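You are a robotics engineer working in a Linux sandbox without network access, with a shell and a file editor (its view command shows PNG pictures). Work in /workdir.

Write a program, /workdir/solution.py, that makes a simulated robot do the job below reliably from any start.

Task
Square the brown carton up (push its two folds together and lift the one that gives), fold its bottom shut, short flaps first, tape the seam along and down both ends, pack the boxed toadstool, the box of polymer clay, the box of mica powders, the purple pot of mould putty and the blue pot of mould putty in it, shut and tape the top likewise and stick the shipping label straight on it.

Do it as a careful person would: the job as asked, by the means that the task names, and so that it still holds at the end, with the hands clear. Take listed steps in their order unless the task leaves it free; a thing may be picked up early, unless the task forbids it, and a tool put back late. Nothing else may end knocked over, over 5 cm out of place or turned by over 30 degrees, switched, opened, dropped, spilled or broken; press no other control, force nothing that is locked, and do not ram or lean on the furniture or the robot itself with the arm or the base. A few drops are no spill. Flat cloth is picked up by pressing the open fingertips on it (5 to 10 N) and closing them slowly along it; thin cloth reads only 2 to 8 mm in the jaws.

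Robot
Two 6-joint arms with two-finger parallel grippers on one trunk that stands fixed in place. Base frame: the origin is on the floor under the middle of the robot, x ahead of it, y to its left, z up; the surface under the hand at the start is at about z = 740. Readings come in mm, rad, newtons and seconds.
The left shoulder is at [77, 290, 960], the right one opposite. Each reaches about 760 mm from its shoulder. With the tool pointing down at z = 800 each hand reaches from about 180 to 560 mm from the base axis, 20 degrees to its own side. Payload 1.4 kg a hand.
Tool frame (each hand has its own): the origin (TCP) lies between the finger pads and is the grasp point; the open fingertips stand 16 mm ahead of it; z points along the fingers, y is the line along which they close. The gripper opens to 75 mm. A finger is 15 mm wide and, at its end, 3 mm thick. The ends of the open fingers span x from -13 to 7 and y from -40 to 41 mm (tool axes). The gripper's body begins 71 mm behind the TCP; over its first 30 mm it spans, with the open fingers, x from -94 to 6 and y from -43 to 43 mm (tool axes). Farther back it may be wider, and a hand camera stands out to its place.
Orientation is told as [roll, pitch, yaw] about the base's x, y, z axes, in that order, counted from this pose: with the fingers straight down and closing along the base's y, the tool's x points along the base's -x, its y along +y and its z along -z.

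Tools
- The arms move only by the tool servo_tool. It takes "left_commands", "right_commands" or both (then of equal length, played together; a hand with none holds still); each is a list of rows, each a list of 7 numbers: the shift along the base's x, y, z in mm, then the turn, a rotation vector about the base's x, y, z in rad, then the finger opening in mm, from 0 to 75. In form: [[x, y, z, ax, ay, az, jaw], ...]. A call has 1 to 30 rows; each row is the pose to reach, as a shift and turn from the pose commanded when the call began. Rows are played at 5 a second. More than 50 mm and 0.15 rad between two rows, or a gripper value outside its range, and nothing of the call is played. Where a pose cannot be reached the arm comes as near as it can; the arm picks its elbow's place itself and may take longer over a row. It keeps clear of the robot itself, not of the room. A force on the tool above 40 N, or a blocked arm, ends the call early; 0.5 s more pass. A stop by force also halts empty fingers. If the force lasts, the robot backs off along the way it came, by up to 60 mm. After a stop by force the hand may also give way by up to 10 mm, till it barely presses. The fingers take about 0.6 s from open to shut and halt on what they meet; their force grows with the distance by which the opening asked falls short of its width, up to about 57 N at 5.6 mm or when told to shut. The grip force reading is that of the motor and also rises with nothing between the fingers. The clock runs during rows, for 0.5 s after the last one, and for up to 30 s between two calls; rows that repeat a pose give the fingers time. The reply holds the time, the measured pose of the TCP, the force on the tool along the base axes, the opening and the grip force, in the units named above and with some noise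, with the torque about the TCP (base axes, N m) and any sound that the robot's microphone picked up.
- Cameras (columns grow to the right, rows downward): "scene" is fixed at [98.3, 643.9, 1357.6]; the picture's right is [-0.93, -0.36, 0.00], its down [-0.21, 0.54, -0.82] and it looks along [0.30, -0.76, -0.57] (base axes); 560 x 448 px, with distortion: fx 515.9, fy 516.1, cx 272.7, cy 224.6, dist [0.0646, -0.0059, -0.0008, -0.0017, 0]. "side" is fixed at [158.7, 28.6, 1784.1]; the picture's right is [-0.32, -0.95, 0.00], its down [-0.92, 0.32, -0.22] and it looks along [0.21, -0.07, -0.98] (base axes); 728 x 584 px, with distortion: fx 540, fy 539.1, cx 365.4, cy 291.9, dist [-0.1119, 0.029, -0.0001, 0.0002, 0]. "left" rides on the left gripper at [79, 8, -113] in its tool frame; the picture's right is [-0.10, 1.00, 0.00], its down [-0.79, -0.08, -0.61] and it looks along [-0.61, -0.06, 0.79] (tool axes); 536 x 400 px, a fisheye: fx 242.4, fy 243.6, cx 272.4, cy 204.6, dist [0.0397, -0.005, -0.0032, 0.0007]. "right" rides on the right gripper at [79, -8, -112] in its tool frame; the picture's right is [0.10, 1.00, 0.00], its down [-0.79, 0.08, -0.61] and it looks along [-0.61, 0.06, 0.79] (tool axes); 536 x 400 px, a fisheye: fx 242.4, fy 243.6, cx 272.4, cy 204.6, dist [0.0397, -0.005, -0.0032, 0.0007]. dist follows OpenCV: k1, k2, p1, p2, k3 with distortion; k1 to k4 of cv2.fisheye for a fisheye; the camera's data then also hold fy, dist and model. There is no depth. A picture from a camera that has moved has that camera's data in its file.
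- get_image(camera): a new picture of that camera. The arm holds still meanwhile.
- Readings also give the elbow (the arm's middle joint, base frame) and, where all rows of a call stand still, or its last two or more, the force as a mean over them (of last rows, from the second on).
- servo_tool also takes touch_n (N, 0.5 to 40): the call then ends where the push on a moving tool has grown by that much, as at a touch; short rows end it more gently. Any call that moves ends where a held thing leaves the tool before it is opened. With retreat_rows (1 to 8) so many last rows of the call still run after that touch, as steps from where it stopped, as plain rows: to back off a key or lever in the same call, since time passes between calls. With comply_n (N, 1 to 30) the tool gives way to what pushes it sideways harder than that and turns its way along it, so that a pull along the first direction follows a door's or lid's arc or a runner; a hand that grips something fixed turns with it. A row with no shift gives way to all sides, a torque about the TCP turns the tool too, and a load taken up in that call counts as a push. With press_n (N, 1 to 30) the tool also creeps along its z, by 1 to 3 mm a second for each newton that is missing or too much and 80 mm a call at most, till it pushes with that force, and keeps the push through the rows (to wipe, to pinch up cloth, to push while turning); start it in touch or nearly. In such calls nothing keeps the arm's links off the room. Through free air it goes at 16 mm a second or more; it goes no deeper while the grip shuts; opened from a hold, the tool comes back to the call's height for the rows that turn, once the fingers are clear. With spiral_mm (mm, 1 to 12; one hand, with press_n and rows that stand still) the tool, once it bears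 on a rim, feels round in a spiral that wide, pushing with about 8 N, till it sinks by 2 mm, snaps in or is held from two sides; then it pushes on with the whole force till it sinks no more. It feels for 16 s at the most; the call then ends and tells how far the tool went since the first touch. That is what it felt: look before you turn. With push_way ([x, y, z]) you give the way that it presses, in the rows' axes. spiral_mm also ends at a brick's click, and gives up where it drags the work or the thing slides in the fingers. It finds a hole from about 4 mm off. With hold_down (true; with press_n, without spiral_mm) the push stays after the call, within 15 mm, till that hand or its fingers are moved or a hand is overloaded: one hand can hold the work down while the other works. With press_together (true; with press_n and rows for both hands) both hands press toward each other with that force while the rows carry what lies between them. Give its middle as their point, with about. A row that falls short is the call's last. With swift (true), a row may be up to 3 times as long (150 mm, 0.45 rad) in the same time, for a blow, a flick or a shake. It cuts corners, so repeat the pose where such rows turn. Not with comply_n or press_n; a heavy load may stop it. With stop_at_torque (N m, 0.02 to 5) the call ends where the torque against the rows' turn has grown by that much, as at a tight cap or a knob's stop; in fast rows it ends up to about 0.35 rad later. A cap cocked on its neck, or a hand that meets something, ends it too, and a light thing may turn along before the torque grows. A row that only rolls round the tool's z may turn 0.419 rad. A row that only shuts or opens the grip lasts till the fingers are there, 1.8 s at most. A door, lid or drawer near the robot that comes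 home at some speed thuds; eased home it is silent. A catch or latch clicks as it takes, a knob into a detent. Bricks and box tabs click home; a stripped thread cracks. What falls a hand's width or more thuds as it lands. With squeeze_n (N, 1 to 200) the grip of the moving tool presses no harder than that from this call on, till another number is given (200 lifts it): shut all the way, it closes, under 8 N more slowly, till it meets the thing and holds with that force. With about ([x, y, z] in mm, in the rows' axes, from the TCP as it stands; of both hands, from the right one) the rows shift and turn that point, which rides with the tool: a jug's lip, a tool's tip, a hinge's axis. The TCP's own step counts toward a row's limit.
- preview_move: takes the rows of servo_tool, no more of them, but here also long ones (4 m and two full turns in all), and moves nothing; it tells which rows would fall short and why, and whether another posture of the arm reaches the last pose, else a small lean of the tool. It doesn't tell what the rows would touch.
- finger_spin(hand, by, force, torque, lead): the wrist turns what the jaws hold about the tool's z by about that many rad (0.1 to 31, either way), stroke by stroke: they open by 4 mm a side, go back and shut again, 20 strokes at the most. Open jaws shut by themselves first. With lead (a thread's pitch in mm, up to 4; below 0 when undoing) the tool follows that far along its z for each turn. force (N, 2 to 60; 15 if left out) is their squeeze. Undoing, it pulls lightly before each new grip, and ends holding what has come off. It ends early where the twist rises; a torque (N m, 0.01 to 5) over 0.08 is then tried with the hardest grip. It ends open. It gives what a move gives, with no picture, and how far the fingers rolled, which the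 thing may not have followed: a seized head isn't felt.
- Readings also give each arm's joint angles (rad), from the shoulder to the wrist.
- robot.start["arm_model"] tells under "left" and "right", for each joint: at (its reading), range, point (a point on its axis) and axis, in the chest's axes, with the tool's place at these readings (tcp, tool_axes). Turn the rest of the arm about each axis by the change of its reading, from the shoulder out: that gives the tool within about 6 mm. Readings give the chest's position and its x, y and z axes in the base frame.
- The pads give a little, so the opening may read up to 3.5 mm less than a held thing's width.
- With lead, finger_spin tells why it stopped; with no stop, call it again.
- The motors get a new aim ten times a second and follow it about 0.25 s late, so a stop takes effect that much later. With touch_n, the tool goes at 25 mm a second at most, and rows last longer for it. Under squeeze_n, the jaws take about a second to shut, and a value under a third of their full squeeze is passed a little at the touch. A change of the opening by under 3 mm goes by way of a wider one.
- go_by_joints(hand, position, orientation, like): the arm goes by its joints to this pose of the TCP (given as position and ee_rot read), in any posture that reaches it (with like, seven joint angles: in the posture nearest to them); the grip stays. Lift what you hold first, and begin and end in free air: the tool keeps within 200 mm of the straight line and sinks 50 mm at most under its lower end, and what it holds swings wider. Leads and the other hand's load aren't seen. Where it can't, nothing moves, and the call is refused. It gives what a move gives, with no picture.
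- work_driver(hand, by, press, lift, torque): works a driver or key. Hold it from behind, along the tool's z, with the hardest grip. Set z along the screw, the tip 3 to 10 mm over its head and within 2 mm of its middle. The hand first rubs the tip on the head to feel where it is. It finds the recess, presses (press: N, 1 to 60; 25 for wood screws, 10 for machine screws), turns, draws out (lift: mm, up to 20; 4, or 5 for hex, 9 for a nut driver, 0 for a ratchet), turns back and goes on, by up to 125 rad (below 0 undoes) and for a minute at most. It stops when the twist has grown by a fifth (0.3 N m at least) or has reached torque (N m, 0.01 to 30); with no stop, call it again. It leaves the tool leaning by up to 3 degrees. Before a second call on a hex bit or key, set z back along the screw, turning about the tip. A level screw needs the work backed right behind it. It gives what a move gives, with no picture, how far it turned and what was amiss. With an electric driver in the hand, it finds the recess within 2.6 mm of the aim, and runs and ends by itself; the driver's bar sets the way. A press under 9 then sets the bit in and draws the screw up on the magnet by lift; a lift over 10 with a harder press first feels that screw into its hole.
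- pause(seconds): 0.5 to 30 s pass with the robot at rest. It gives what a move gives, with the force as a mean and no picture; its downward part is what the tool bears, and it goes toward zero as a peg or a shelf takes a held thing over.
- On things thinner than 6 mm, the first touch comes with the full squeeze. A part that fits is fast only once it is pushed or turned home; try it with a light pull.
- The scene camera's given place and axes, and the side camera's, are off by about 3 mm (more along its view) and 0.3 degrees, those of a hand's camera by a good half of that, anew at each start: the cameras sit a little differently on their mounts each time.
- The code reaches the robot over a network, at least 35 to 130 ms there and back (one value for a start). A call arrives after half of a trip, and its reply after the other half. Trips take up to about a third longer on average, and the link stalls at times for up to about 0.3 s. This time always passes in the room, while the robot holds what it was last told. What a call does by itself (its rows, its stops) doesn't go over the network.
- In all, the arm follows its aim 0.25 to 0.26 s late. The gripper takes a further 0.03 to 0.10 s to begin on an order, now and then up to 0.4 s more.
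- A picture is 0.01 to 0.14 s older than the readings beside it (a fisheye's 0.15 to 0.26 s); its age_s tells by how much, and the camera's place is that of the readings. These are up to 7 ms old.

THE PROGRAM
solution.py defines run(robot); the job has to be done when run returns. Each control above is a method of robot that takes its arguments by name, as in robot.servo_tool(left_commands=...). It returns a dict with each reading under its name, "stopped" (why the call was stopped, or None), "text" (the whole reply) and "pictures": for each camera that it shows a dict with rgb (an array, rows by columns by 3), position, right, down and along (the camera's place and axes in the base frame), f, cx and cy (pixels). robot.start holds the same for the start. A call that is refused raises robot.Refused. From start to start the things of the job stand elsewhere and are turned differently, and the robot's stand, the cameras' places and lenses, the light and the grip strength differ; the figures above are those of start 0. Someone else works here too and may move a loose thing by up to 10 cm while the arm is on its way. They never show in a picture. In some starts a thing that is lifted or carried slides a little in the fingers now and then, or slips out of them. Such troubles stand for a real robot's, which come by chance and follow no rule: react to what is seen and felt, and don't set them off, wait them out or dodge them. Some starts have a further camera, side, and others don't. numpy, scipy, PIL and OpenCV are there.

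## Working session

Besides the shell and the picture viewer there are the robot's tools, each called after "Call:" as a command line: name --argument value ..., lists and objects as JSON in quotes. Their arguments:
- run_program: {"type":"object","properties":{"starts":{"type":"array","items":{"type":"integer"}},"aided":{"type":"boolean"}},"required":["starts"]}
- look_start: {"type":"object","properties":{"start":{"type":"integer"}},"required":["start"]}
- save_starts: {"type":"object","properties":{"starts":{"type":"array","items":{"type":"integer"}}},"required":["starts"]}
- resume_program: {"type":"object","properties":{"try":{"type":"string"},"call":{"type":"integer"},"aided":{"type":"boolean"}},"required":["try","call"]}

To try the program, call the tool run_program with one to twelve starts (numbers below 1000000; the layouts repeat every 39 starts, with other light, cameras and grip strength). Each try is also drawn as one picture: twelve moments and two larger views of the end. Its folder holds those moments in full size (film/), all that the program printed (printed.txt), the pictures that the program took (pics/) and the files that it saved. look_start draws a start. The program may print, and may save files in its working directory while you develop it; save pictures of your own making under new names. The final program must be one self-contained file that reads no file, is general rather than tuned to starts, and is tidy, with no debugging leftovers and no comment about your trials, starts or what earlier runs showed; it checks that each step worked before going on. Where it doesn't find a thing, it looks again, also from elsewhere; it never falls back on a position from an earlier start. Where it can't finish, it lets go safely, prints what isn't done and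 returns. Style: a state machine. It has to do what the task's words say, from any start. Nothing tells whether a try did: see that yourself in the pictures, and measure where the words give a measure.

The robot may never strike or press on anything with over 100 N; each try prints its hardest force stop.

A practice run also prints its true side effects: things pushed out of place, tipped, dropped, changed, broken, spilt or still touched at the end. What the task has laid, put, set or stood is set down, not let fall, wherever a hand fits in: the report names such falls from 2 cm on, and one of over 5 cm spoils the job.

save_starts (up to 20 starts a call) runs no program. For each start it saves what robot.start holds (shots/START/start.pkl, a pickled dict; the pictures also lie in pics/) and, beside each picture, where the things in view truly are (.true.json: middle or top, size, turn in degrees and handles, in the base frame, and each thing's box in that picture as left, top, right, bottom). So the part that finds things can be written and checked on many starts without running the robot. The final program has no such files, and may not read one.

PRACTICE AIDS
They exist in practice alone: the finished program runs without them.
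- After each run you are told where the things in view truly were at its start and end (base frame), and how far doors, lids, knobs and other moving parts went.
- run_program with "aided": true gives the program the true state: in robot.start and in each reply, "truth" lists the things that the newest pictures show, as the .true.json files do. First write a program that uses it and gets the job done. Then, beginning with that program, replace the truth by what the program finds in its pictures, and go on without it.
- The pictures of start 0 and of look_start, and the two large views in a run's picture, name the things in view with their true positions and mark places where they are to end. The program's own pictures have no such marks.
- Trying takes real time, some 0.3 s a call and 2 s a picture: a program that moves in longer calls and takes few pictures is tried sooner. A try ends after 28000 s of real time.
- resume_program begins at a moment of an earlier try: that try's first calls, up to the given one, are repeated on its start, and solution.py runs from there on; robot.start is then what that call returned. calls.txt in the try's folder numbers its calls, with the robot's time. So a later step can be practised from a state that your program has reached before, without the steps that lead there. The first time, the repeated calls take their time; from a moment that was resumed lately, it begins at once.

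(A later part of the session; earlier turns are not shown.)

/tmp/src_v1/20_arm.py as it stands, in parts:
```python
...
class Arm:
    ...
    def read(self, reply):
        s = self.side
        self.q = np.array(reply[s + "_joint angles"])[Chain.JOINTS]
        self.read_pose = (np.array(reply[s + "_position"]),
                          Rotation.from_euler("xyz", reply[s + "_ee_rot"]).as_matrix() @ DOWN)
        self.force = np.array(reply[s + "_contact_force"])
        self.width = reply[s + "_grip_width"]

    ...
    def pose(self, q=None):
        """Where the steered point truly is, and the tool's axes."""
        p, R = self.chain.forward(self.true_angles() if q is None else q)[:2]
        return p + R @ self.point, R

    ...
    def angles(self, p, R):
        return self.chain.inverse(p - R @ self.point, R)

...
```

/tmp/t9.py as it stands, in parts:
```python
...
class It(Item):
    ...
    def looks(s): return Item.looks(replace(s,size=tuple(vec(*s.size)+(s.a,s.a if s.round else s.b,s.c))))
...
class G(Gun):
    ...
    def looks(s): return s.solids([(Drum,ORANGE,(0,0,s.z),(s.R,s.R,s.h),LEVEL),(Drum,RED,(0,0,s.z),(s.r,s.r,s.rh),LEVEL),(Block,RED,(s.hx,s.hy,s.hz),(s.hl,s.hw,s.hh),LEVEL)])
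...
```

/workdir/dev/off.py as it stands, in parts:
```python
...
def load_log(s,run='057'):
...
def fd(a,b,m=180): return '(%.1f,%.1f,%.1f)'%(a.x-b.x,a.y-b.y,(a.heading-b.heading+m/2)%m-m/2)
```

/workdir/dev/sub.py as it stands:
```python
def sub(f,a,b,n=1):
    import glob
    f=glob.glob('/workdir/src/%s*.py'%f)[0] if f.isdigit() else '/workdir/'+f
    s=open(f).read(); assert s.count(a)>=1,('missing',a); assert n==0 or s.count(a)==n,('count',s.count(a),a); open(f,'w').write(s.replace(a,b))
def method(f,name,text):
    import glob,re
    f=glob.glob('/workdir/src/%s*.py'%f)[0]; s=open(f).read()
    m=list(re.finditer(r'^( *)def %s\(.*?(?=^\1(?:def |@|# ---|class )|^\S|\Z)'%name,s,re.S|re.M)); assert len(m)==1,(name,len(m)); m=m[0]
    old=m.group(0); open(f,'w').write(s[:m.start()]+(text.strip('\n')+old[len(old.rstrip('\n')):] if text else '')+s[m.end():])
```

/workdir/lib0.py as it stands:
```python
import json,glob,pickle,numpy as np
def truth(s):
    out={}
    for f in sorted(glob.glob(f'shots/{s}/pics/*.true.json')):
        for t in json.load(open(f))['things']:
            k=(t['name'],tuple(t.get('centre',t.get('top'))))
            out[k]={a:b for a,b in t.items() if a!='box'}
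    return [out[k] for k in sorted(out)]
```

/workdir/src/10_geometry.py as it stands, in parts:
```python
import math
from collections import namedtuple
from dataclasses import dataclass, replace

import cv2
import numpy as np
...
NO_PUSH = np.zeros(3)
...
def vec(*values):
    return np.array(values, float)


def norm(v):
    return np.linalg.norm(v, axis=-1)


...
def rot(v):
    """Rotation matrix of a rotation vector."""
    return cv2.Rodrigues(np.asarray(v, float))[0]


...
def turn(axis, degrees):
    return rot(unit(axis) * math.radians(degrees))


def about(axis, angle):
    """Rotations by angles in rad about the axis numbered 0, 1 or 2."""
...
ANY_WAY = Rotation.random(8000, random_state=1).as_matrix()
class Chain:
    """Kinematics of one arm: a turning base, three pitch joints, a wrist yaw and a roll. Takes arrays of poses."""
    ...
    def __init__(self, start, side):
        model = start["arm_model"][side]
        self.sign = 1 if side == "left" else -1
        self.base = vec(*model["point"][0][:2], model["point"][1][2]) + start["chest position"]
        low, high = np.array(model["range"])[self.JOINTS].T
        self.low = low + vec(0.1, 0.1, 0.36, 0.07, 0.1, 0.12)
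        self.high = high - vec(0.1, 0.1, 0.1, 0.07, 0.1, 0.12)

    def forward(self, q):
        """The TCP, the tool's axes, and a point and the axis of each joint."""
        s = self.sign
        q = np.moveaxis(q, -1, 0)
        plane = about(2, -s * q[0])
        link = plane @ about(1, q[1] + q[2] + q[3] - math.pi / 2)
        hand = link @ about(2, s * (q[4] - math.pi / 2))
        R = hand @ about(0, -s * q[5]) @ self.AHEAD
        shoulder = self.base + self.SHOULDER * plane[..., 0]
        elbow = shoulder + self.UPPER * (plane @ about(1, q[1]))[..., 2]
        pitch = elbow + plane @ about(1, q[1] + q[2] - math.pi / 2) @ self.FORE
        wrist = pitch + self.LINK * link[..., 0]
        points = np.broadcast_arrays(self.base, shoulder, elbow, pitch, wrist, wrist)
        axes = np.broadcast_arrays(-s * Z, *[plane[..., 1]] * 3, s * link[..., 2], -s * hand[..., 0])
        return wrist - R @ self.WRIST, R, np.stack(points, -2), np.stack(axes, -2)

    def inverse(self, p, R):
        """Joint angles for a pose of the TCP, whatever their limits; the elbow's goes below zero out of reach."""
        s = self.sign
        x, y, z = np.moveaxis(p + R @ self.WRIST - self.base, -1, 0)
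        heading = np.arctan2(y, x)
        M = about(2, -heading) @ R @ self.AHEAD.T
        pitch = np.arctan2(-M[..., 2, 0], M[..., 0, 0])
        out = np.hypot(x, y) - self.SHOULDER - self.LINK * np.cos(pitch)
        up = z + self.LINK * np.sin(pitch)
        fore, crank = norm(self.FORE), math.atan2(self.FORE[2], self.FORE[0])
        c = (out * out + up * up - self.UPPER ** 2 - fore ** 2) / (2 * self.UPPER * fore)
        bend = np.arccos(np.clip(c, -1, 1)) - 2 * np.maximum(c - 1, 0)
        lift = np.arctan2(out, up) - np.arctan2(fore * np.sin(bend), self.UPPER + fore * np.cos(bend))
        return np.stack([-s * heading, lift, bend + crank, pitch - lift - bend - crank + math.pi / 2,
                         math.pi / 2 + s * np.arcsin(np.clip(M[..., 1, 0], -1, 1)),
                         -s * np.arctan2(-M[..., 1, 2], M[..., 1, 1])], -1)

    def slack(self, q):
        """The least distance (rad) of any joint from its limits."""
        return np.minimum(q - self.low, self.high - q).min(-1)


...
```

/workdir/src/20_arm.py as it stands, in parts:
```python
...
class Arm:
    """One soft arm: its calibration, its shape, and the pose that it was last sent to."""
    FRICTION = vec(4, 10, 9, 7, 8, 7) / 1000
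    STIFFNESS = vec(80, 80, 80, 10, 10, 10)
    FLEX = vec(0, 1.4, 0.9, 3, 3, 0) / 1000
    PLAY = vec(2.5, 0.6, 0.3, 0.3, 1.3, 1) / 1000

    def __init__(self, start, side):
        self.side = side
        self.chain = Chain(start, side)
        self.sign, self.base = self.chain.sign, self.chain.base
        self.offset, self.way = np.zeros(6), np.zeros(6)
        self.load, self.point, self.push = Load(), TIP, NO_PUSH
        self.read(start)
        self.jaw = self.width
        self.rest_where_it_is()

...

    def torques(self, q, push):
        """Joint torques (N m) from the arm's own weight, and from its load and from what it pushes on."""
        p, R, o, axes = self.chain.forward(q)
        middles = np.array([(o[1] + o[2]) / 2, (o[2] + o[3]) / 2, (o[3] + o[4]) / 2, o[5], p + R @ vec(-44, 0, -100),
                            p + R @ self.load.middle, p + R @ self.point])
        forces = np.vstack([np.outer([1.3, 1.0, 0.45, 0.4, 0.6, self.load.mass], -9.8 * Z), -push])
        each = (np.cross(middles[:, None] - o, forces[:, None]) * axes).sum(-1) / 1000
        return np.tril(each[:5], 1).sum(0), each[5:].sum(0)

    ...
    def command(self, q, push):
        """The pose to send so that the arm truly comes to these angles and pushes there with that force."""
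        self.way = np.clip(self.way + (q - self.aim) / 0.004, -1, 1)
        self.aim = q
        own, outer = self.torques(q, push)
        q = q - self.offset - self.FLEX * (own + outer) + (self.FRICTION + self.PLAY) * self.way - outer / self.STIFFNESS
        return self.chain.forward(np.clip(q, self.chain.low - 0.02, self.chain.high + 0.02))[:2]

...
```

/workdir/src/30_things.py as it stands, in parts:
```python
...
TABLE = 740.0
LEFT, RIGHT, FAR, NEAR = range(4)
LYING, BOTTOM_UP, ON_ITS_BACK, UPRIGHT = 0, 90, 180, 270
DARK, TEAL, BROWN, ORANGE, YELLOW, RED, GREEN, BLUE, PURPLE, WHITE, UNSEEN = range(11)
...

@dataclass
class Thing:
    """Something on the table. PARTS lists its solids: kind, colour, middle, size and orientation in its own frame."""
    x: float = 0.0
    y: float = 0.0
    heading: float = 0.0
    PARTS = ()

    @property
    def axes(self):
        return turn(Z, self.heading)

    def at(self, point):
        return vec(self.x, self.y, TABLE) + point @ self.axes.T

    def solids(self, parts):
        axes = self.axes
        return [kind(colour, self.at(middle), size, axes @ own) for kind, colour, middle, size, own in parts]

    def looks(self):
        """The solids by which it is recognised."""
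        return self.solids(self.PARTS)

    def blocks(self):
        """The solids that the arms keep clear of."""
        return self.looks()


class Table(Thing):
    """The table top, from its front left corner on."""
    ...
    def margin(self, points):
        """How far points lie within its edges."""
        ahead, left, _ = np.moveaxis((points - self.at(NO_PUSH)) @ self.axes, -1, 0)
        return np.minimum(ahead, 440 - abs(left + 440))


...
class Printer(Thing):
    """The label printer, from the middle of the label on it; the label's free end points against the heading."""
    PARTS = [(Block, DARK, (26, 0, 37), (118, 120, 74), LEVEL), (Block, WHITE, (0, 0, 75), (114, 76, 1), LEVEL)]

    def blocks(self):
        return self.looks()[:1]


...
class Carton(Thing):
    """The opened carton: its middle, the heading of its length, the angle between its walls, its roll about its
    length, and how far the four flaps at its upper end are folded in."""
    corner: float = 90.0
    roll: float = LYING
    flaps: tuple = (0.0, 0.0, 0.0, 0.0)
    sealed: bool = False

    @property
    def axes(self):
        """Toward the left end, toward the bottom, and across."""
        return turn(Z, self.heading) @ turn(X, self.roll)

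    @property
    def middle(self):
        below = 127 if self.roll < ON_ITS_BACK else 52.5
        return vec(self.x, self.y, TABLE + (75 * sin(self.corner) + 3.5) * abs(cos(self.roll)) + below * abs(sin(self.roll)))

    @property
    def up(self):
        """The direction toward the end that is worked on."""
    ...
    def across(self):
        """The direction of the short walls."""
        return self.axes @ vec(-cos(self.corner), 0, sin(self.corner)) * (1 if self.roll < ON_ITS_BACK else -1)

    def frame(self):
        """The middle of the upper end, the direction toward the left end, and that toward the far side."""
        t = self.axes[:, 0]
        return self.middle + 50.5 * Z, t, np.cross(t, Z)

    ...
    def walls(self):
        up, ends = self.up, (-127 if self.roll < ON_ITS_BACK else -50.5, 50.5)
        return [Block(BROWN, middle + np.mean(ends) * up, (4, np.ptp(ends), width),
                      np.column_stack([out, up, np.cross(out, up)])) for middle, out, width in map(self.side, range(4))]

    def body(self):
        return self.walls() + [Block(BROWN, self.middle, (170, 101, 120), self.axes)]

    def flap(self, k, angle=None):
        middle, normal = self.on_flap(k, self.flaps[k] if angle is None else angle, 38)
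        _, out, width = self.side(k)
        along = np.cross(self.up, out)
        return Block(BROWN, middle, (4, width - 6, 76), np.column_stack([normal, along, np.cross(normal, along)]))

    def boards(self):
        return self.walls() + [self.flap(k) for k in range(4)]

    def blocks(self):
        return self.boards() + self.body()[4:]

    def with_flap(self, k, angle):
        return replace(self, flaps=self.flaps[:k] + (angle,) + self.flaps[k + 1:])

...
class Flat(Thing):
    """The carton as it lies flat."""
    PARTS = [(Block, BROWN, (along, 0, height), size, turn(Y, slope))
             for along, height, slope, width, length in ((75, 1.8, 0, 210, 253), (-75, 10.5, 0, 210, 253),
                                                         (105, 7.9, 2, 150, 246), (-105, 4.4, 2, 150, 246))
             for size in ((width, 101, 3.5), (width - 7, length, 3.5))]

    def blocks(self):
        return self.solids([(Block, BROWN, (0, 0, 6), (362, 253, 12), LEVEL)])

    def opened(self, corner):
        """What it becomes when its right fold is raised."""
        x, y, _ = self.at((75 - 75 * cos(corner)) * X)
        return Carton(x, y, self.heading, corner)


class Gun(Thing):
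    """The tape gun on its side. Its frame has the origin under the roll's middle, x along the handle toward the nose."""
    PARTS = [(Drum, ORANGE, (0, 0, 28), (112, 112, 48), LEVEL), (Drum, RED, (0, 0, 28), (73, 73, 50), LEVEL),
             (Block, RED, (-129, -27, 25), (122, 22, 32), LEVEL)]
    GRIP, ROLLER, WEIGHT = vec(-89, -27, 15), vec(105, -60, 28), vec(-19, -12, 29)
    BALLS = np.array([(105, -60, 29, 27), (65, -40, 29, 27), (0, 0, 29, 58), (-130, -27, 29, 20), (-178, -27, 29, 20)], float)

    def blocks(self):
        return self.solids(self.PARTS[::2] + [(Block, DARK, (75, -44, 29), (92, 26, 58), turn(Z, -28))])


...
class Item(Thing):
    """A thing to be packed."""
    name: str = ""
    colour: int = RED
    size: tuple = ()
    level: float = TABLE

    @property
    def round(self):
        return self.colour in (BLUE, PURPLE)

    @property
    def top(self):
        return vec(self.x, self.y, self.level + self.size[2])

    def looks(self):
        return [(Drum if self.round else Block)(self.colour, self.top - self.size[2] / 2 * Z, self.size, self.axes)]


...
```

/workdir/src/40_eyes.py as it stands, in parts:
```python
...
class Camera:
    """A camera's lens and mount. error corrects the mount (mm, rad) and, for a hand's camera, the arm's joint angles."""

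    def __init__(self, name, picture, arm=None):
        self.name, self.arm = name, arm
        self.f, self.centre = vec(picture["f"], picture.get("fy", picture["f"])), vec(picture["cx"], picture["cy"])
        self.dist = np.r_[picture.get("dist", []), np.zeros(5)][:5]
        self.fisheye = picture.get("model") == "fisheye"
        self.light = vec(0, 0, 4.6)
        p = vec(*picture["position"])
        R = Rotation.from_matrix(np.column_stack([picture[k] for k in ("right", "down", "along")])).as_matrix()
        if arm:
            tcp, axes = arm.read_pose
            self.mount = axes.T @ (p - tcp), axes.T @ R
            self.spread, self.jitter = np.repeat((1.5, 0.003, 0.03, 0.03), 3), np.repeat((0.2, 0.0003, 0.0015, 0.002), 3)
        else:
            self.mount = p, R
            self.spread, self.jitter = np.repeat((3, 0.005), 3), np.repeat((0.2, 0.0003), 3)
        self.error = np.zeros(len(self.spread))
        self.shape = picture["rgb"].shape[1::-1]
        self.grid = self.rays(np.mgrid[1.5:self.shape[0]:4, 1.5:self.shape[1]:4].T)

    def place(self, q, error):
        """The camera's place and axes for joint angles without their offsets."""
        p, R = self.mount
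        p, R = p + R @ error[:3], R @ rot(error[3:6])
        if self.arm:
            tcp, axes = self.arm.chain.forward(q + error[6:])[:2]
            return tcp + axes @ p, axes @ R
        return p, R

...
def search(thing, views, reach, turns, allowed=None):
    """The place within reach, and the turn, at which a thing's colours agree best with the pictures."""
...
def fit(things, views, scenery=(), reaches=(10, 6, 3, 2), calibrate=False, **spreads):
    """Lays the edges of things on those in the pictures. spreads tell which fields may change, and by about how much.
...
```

View /workdir/start0/pics/000_side.png

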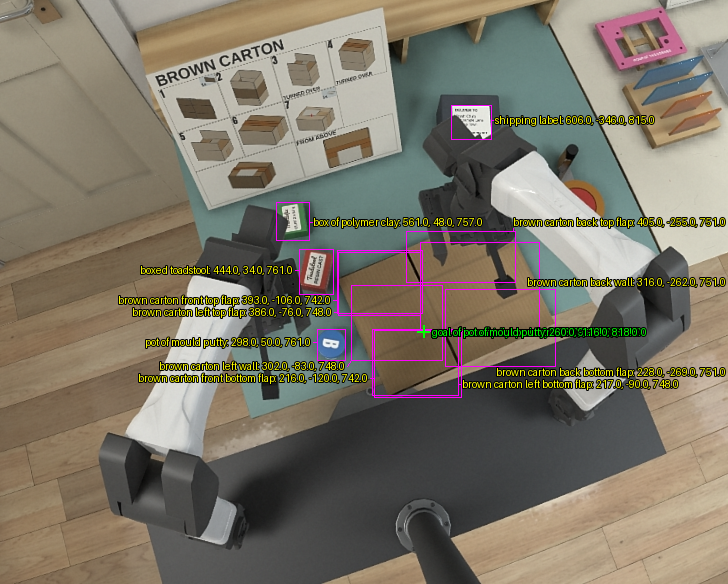

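```bash
cd /workdir; ls runs | tail -30; ls runs/052*; ls runs/045* runs/042* runs/047*; du -sh runs; df -h /workdir | tail -1
```

```text
033_start1
034_start1
035_start1
036_start1
037_start1
038_start1
039_start1
040_start1
041_start1
042_start1
043_start1
044_start1
045_start1
046_start1
047_start1
048_start1
049_start1
050_start1
051_start1
052_start1
053_start1
054_start1
055_start1
056_start1
057_start0
057_start1
057_start13
057_start15
057_start2
057_start7
calls.txt
ck_302.pkl
ck_316.pkl
ck_337.pkl
ck_379.pkl
film
film.png
pics
printed.txt
s43_bent_scene.png
s44_carton_left.png
s44_carton_right.png
s44_carton_scene.png
s44_carton_side.png
s45_bent_scene.png
s46_carton_left.png
s46_carton_right.png
s46_carton_scene.png
s46_carton_side.png
s47_pressed_scene.png
s48_far_scene.png
s49_near_scene.png
s50_carton_left.png
s50_carton_right.png
s50_carton_scene.png
s50_carton_side.png
s51_gun_scene.png
s52_begun_scene.png
s53_beside_scene.png
s54_along_scene.png
s55_down_scene.png
s56_gun_right.png
s57_carton_left.png
s57_carton_right.png
s57_carton_scene.png
s57_carton_side.png
solution.py
runs/042_start1:
calls.txt
ck_38.pkl
film
film.png
pics
printed.txt
s06_pinched_scene.png
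s07_carried_scene.png
s08_carton_left.png
s08_carton_right.png
s08_carton_scene.png
s08_carton_side.png
s09_bent_scene.png
s10_carton_left.png
s10_carton_right.png
s10_carton_scene.png
s10_carton_side.png
solution.py

runs/045_start1:
calls.txt
ck_56.pkl
ck_70.pkl
ck_92.pkl
film
film.png
pics
printed.txt
s09_bent_scene.png
s10_carton_left.png
s10_carton_right.png
s10_carton_scene.png
s10_carton_side.png
s11_bent_scene.png
s12_carton_left.png
s12_carton_right.png
s12_carton_scene.png
s12_carton_side.png
s13_pressed_scene.png
s14_far_scene.png
s15_near_scene.png
s16_carton_left.png
s16_carton_right.png
s16_carton_scene.png
s16_carton_side.png
solution.py

runs/047_start1:
calls.txt
ck_137.pkl
film
film.png
pics
printed.txt
s17_gun_right.png
s17_gun_scene.png
s18_begun_right.png
s18_begun_scene.png
s19_beside_right.png
s19_beside_scene.png
s20_along_right.png
s20_along_scene.png
s21_down_right.png
s21_down_scene.png
s22_gun_right.png
s23_carton_left.png
s23_carton_right.png
s23_carton_scene.png
s23_carton_side.png
solution.py
1.2G	runs
/dev/vda        252G  2.8G   79G   4% /
```

```bash
cd /workdir; ls runs/038* runs/048* runs/049* | grep carton; python3 dev/m.py /tmp/m.png 4 0.75 runs/038_start1/s*carton_{scene,side,left,right}.png runs/042_start1/s08_carton_{scene,side,left,right}.png runs/045_start1/s12_carton_{scene,side,left,right}.png  runs/047_start1/s23_carton_{scene,side,left,right}.png; cat dev/m.py
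```

```text
s05_carton_scene.png
s05_carton_side.png
s07_carton_scene.png
s07_carton_side.png
s27_carton_left.png
s27_carton_right.png
s27_carton_scene.png
s27_carton_side.png
s29_carton_left.png
s29_carton_right.png
s29_carton_scene.png
s29_carton_side.png
import sys,glob
import os; os.path.exists(sys.argv[1]) and os.remove(sys.argv[1])
from PIL import Image,ImageDraw
# usage: m.py out cols scale files...
out=sys.argv[1]; cols=int(sys.argv[2]); sc=float(sys.argv[3]); fs=sys.argv[4:]
ims=[Image.open(f).convert('RGB') for f in fs]
w=int(max(i.width for i in ims)*sc); h=int(max(i.height for i in ims)*sc)
W=Image.new('RGB',(w*cols,h*((len(ims)+cols-1)//cols)))
for k,(i,f) in enumerate(zip(ims,fs)):
    i=i.resize((int(i.width*sc),int(i.height*sc)),Image.LANCZOS); ImageDraw.Draw(i).text((3,3),f.split('/')[-1],fill=(255,255,0))
    W.paste(i,((k%cols)*w,(k//cols)*h))
W.save(out)Traceback (most recent call last):
  File "/workdir/dev/m.py", line 6, in <module>
    ims=[Image.open(f).convert('RGB') for f in fs]
         ~~~~~~~~~~^^^
    fp = builtins.open(filename, "rb")
FileNotFoundError: [Errno 2] No such file or directory: 'runs/038_start1/s*carton_left.png'
```

```bash
cd /workdir; python3 dev/m.py /tmp/m.png 4 0.68 runs/038_start1/s05_carton_{scene,side}.png runs/038_start1/s07_carton_{scene,side}.png runs/042_start1/s08_carton_{scene,side,left,right}.png runs/045_start1/s12_carton_{scene,side,left,right}.png  runs/047_start1/s23_carton_{scene,side,left,right}.png && echo ok
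```

```text
ok
```

View /tmp/m.png

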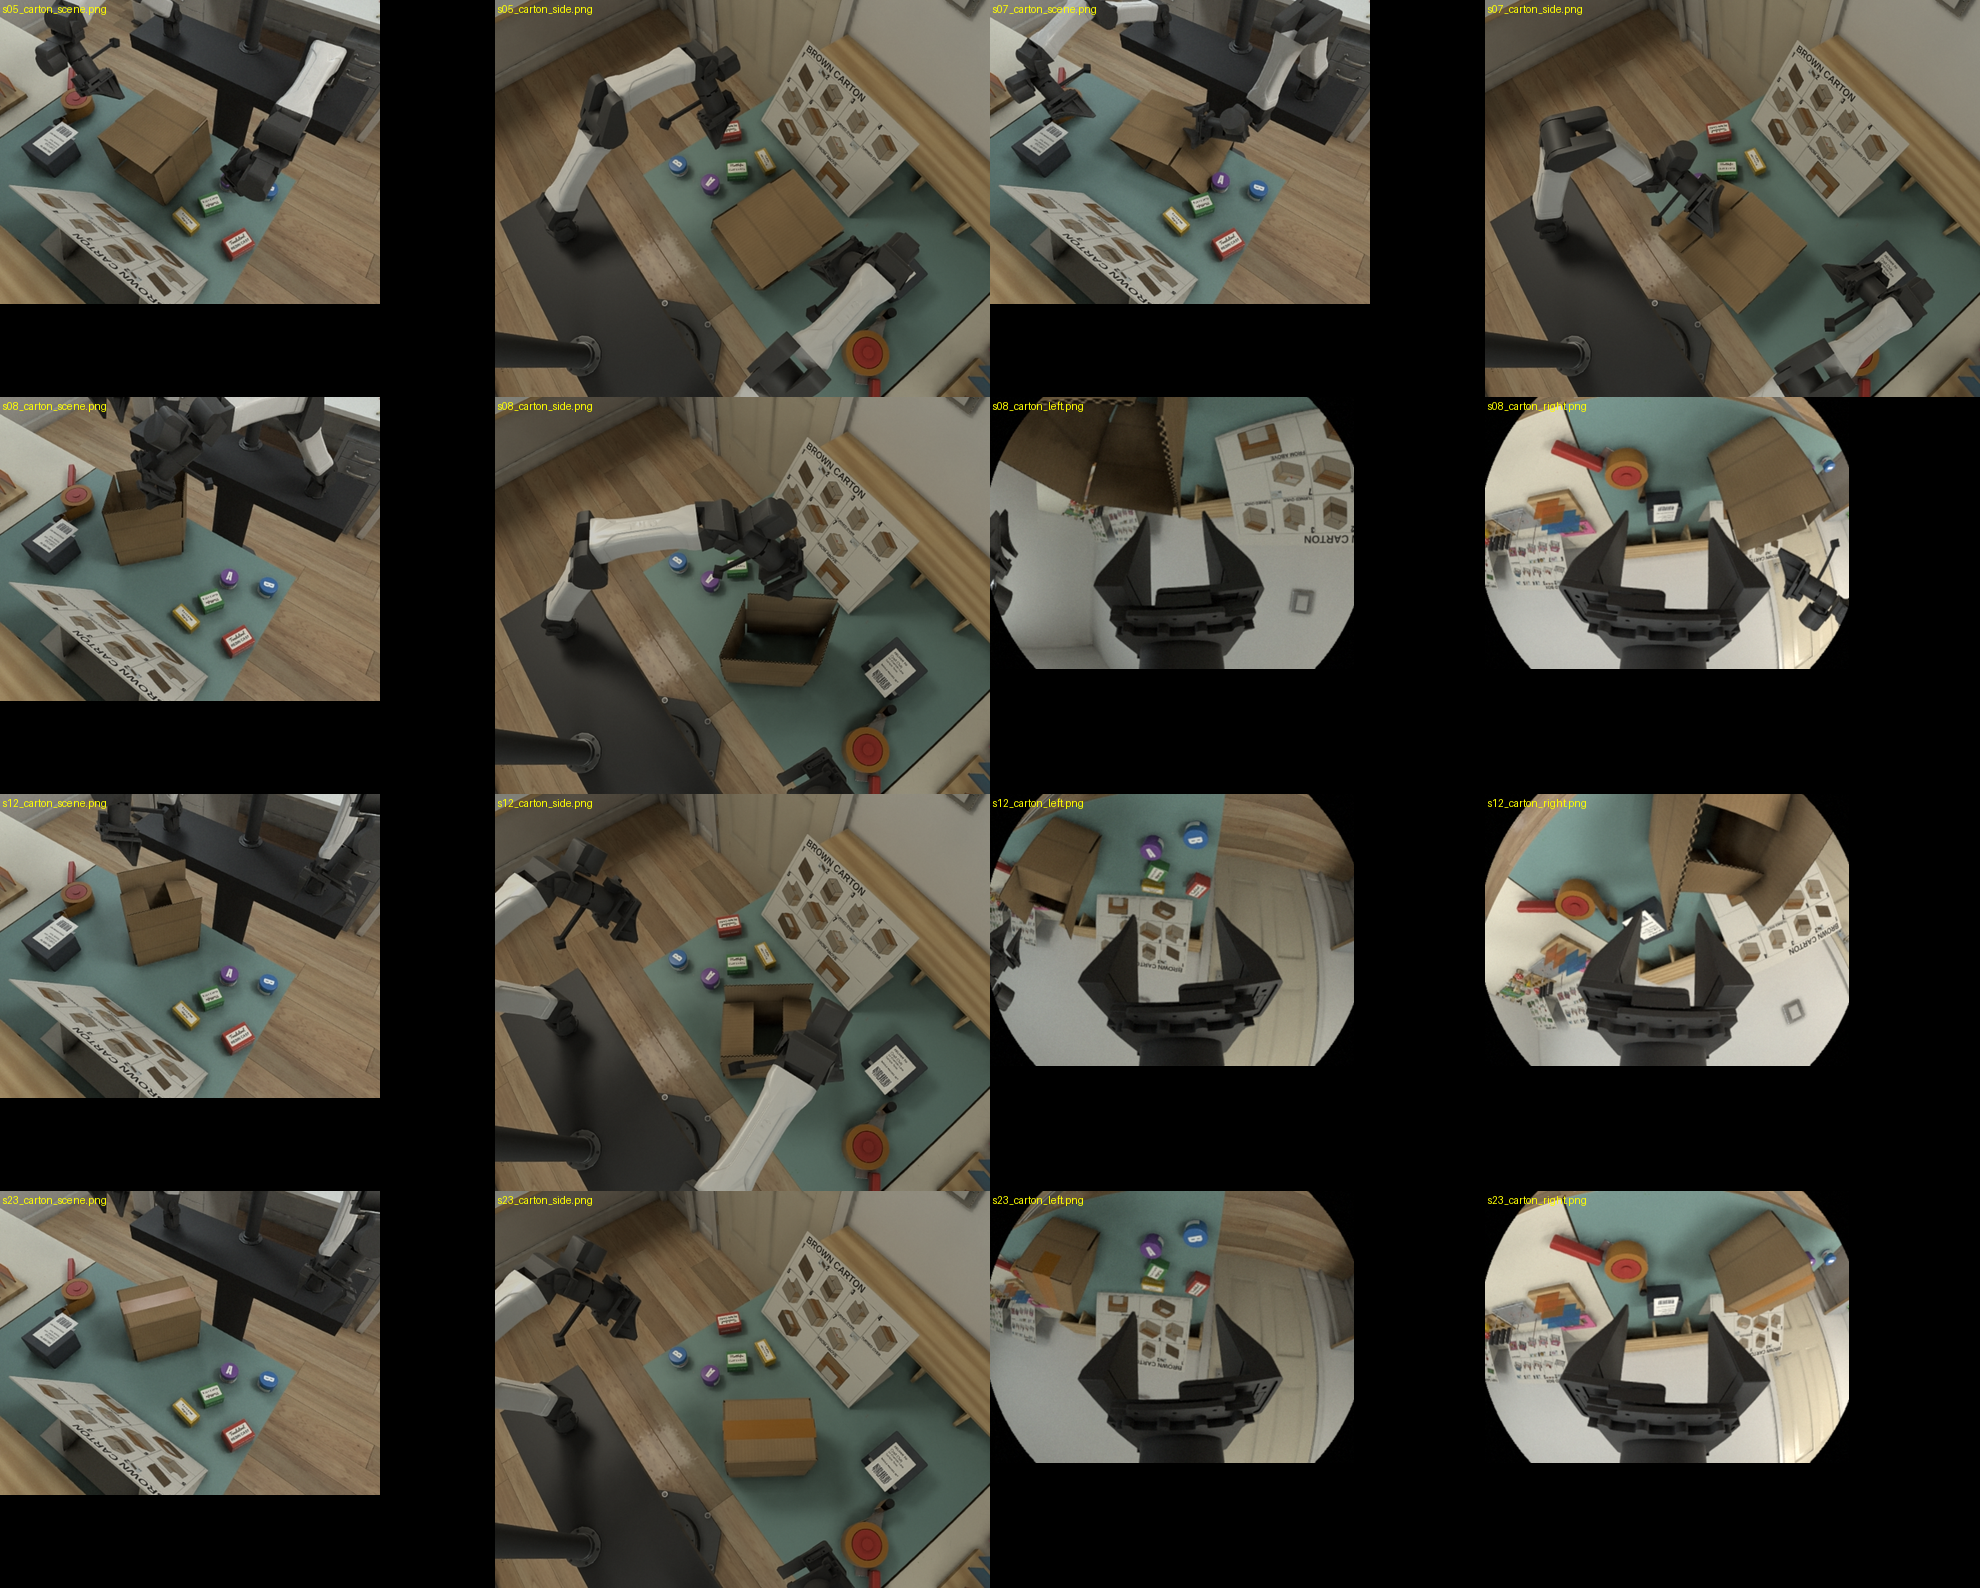

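```bash
cd /workdir; cp -r src old/src_v2; cat > /tmp/e.py <<'EOF'
import sys; sys.path.insert(0,'/workdir/dev')
from sub import *
sub('10','''import math
from collections import namedtuple
from dataclasses import dataclass, replace
''','''import math
from collections import Counter, namedtuple
from copy import copy
from dataclasses import dataclass, field, replace
''')
sub('10','''        self.low = low + vec(0.1, 0.1, 0.36, 0.07, 0.1, 0.12)
        self.high = high - vec(0.1, 0.1, 0.1, 0.07, 0.1, 0.12)
''','''        self.low = low + vec(0.1, -0.6 - low[1], 0.36, 0.07, 0.1, 0.12)
        self.high = high - vec(0.1, 0.1, 0.1, 0.07, 0.1, 0.12)
        self.tilt = LEVEL

    def moved(self, error):
        """The same arm on a base that is shifted (three values) and tilted (two)."""
        chain = copy(self)
        chain.base, chain.tilt = self.base + error[:3], rot((*error[3:], 0))
        return chain
''')
sub('10',"plane = about(2, -s * q[0])","plane = self.tilt @ about(2, -s * q[0])")
sub('10',"np.moveaxis(p + R @ self.WRIST - self.base, -1, 0)","np.moveaxis((p + R @ self.WRIST - self.base) @ self.tilt, -1, 0)")
sub('10',"M = about(2, -heading) @ R @","M = about(2, -heading) @ self.tilt.T @ R @")
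sub('20',"vec(0, 1.4, 0.9, 3, 3, 0)","vec(0, 0.9, 0.9, 4.6, 4, 4)")
sub('20',"self.chain = Chain(start, side)","self.chain = self.nominal = Chain(start, side)")
sub('20',"return self.chain.forward(np.clip(q,","return self.nominal.forward(np.clip(q,")
sub('20','''    def torques(self, q, push):''','''    def calibrate(self, error):
        """Takes over the offsets of the six joints and the errors of the base."""
        self.aim = self.aim + error[:6] - self.offset
        self.offset, self.chain = error[:6], self.nominal.moved(error[6:])
        self.p, self.R = self.pose(self.aim)

    def torques(self, q, push):''')
sub('40','''            self.spread, self.jitter = np.repeat((1.5, 0.003, 0.03, 0.03), 3), np.repeat((0.2, 0.0003, 0.0015, 0.002), 3)
''','''            self.spread = np.repeat((1.5, 0.003, 0.025, 0.045, 8, 0.012), (3, 3, 3, 3, 3, 2))
            self.jitter = np.repeat((0.2, 0.0003, 0.001, 0.0015, 1e-6, 1e-6), (3, 3, 3, 3, 3, 2))
''')
sub('40',"tcp, axes = self.arm.chain.forward(q + error[6:])[:2]","tcp, axes = self.arm.nominal.moved(error[12:]).forward(q + error[6:12])[:2]")
sub('40',"and, for a hand's camera, the arm's joint angles.","and, for a hand's camera, its arm.")
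sub('30','''LEFT, RIGHT, FAR, NEAR = range(4)''','''SIDES = LEFT, RIGHT, FAR, NEAR = "left", "right", "far", "near"''')
sub('30','''@dataclass
class Thing:
    """Something on the table. PARTS lists its solids: kind, colour, middle, size and orientation in its own frame."""
    x: float = 0.0
    y: float = 0.0
    heading: float = 0.0
    PARTS = ()

    @property
    def axes(self):
        return turn(Z, self.heading)

    def at(self, point):
        return vec(self.x, self.y, TABLE) + point @ self.axes.T
''','''@dataclass(eq=False)
class Thing:
    """Something of known shape. PARTS lists its solids: kind, colour, middle, size and orientation in its own frame."""
    x: float = 0.0
    y: float = 0.0
    heading: float = 0.0
    level: float = TABLE
    pitch: float = 0.0
    roll: float = 0.0
    posture: np.ndarray = field(default_factory=LEVEL.copy)
    PARTS = ()

    @property
    def axes(self):
        return turn(Z, self.heading) @ turn(Y, self.pitch) @ turn(X, self.roll) @ self.posture

    @property
    def origin(self):
        return vec(self.x, self.y, self.level)

    def at(self, point):
        return self.origin + point @ self.axes.T
''')
sub('30',"(points - self.at(NO_PUSH))","(points - self.origin)")
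sub('30','''    PARTS = [(Block, DARK, (26, 0, 37), (118, 120, 74), LEVEL), (Block, WHITE, (0, 0, 75), (114, 76, 1), LEVEL)]

    def blocks(self):
        return self.looks()[:1]
''','''    PARTS = [(Block, DARK, (30.6, 0, 36), (108, 118, 72), LEVEL), (Block, WHITE, (0, 0, 75), (115.5, 76.8, 0.5), LEVEL)]
    name = "label printer"

    def blocks(self):
        return self.solids([(Block, DARK, (26, 0, 37), (118, 120, 74), LEVEL)])
''')
sub('30','''@dataclass
class Carton(Thing):''','''@dataclass(eq=False)
class Carton(Thing):''')
sub('30','''    roll: float = LYING
    flaps: tuple = (0.0, 0.0, 0.0, 0.0)
    sealed: bool = False

    @property
    def axes(self):
        """Toward the left end, toward the bottom, and across."""
        return turn(Z, self.heading) @ turn(X, self.roll)
''','''    left: float = 0.0
    right: float = 0.0
    far: float = 0.0
    near: float = 0.0
    name = "carton"
''')
sub('30','''    """The opened carton: its middle, the heading of its length, the angle between its walls, its roll about its
    length, and how far the four flaps at its upper end are folded in."""''','''    """The opened carton, with the angle between its walls and how far the four flaps at its upper end are folded in.
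    Its axes point toward its left end, toward its bottom, and across."""''')
sub('30',"map(self.side, range(4))","map(self.side, SIDES)")
sub('30',"self.flaps[k] if angle","getattr(self, k) if angle")
sub('30',"[self.flap(k) for k in range(4)]","[self.flap(k) for k in SIDES]")
sub('30',"    def boards(self):","    def looks(self):")
sub('30',"self.boards() + self.body()","self.looks() + self.body()")
sub('30',"replace(self, flaps=self.flaps[:k] + (angle,) + self.flaps[k + 1:])","replace(self, **{k: angle})")
sub('30',"((75, 1.8, 0, 210, 253), (-75, 10.5, 0, 210, 253),","((75, 2.4, 0, 210, 252.4), (-75, 11.2, 0, 210, 252.4),")
sub('30',"(105, 7.9, 2, 150, 246), (-105, 4.4, 2, 150, 246))","(105, 8.6, 2, 150, 245.2), (-105, 5.1, 2, 150, 245.2))")
sub('30',"(width - 7, length, 3.5))]\n","(width - 8, length, 3.5))]\n    name = \"flat carton\"\n")
sub('30',"Carton(x, y, self.heading, corner)","Carton(x, y, self.heading, corner=corner)")
sub('30','''    PARTS = [(Drum, ORANGE, (0, 0, 28), (112, 112, 48), LEVEL), (Drum, RED, (0, 0, 28), (73, 73, 50), LEVEL),
             (Block, RED, (-129, -27, 25), (122, 22, 32), LEVEL)]
''','''    PARTS = [(Drum, ORANGE, (0, 0, 28.7), (108, 108, 48.5), LEVEL), (Drum, RED, (0, 0, 28.7), (75.7, 75.7, 51), LEVEL),
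             (Block, RED, (-124, -27, 28), (128, 20.5, 29), LEVEL)]
    name = "tape gun"
''')
sub('30','''@dataclass
class Item''','''@dataclass(eq=False)
class Item''')
sub('30','''    size: tuple = ()
    level: float = TABLE
''','''    size: tuple = ()
''')
sub('30','''    @property
    def axes(self):
        return turn(Z, self.heading) @ turn(Y''','''    @cached_property
    def axes(self):
        return turn(Z, self.heading) @ turn(Y''')
sub('10',"from dataclasses import dataclass, field, replace\n","from dataclasses import dataclass, field, replace\nfrom functools import cached_property\n")
EOF
python3 /tmp/e.py; cat > /tmp/t1.py <<'EOF'
exec(open('/workdir/dev/off.py').read())
rng=np.random.default_rng(0)
for s in (0,1,2,7,13,15):
    res={}
    for K in (10,8,6,4):
        rig,eyes,V,L=load_log(s); vs=V[:4]
        V=[v for v in V if v.tag=='back' or int(v.tag[3:])<K]
        table=search(Table(250,280),vs,200,(0,))
        flat=search(Flat(420,-150,90),vs,280,range(-30,31,4),lambda p:table.margin(p)>60)
        (table,flat),sup=fit([table,flat],V,reaches=(30,20,12,6,3,2,2),calibrate=True)
        out=[]
        for a in rig.arms:
            a.calibrate(eyes.cameras[a.side].error[6:])
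            if K==10:
                P=flat.at(rng.uniform((-200,-100,0),(200,100,250),(8000,3))); q=a.angles(P,ANY_WAY); ok=(a.slack(q)>0)&(ANY_WAY[:,2,2]<-.3); res[a.side]=(q[ok]-a.offset,(P[ok]-flat.origin)@flat.axes)
                out.append(str(eyes.cameras[a.side].error[:3]))
            else:
                d=(a.pose(res[a.side][0]+a.offset)[0]-flat.origin)@flat.axes-res[a.side][1]; out.append('%.1f/%.1f'%(norm(d).mean(),norm(d).max()))
        print(s,K,fd(flat,L['flat']),'%.2f'%(sup[:,0]/sup[:,1].clip(1)).min(),*out)
EOF
python3 /tmp/t1.py
```

```text
0 10 (-7.1,1.2,-0.5) 0.68 [1.  2.5 0.5] [0.4 3.2 3. ]
0 8 (-7.1,1.4,-0.6) 0.77 1.0/1.2 0.7/1.7
0 6 (-5.7,0.4,-0.5) 0.77 0.8/1.2 0.9/2.1
0 4 (-5.3,-0.3,-0.4) 0.77 1.2/2.2 1.9/4.4
1 10 (3.8,4.1,0.1) 0.83 [-0.2  1.4 -3.3] [-0.6  1.4  0. ]
1 8 (4.8,6.6,0.1) 0.63 0.7/1.5 0.4/0.8
1 6 (3.0,1.8,0.0) 0.71 1.8/2.8 0.8/1.8
1 4 (3.0,1.9,0.0) 0.78 1.7/2.9 0.7/2.0
2 10 (5.7,9.7,0.5) 0.77 [0.7 1.1 0.4] [1.4 0.4 0.5]
2 8 (6.0,12.2,0.5) 0.77 0.5/1.0 0.6/1.1
2 6 (4.6,9.0,0.4) 0.73 0.8/1.7 0.5/0.9
2 4 (3.9,4.3,0.3) 0.82 0.6/1.5 0.6/1.2
7 10 (-6.6,-4.7,-0.3) 0.65 [ 0.5  1.5 -3.3] [0.7 1.8 0.9]
7 8 (-6.6,-5.0,-0.3) 0.66 0.5/1.3 0.5/1.2
7 6 (-5.9,-4.7,-0.3) 0.71 1.4/2.3 0.7/2.3
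7 4 (-6.8,-4.8,-0.4) 0.74 2.0/3.8 1.0/2.4
13 10 (-4.0,-4.5,0.2) 0.84 [1.6 2.2 1. ] [-0.4  2.1  1. ]
13 8 (-3.7,-4.4,0.2) 0.83 0.3/0.6 0.4/0.7
13 6 (-4.1,-4.3,0.2) 0.82 0.5/0.9 0.4/0.7
13 4 (-4.5,-3.9,0.2) 0.84 0.8/1.3 1.3/2.1
15 10 (-6.3,4.4,-0.2) 0.79 [1.4 1.4 1. ] [1.3 0.3 0.1]
15 8 (-6.2,4.3,-0.2) 0.78 0.3/0.7 0.3/0.5
15 6 (-6.0,4.5,-0.2) 0.80 0.4/1.2 0.4/0.7
15 4 (-6.3,3.9,-0.1) 0.79 0.5/1.4 0.6/1.0
```

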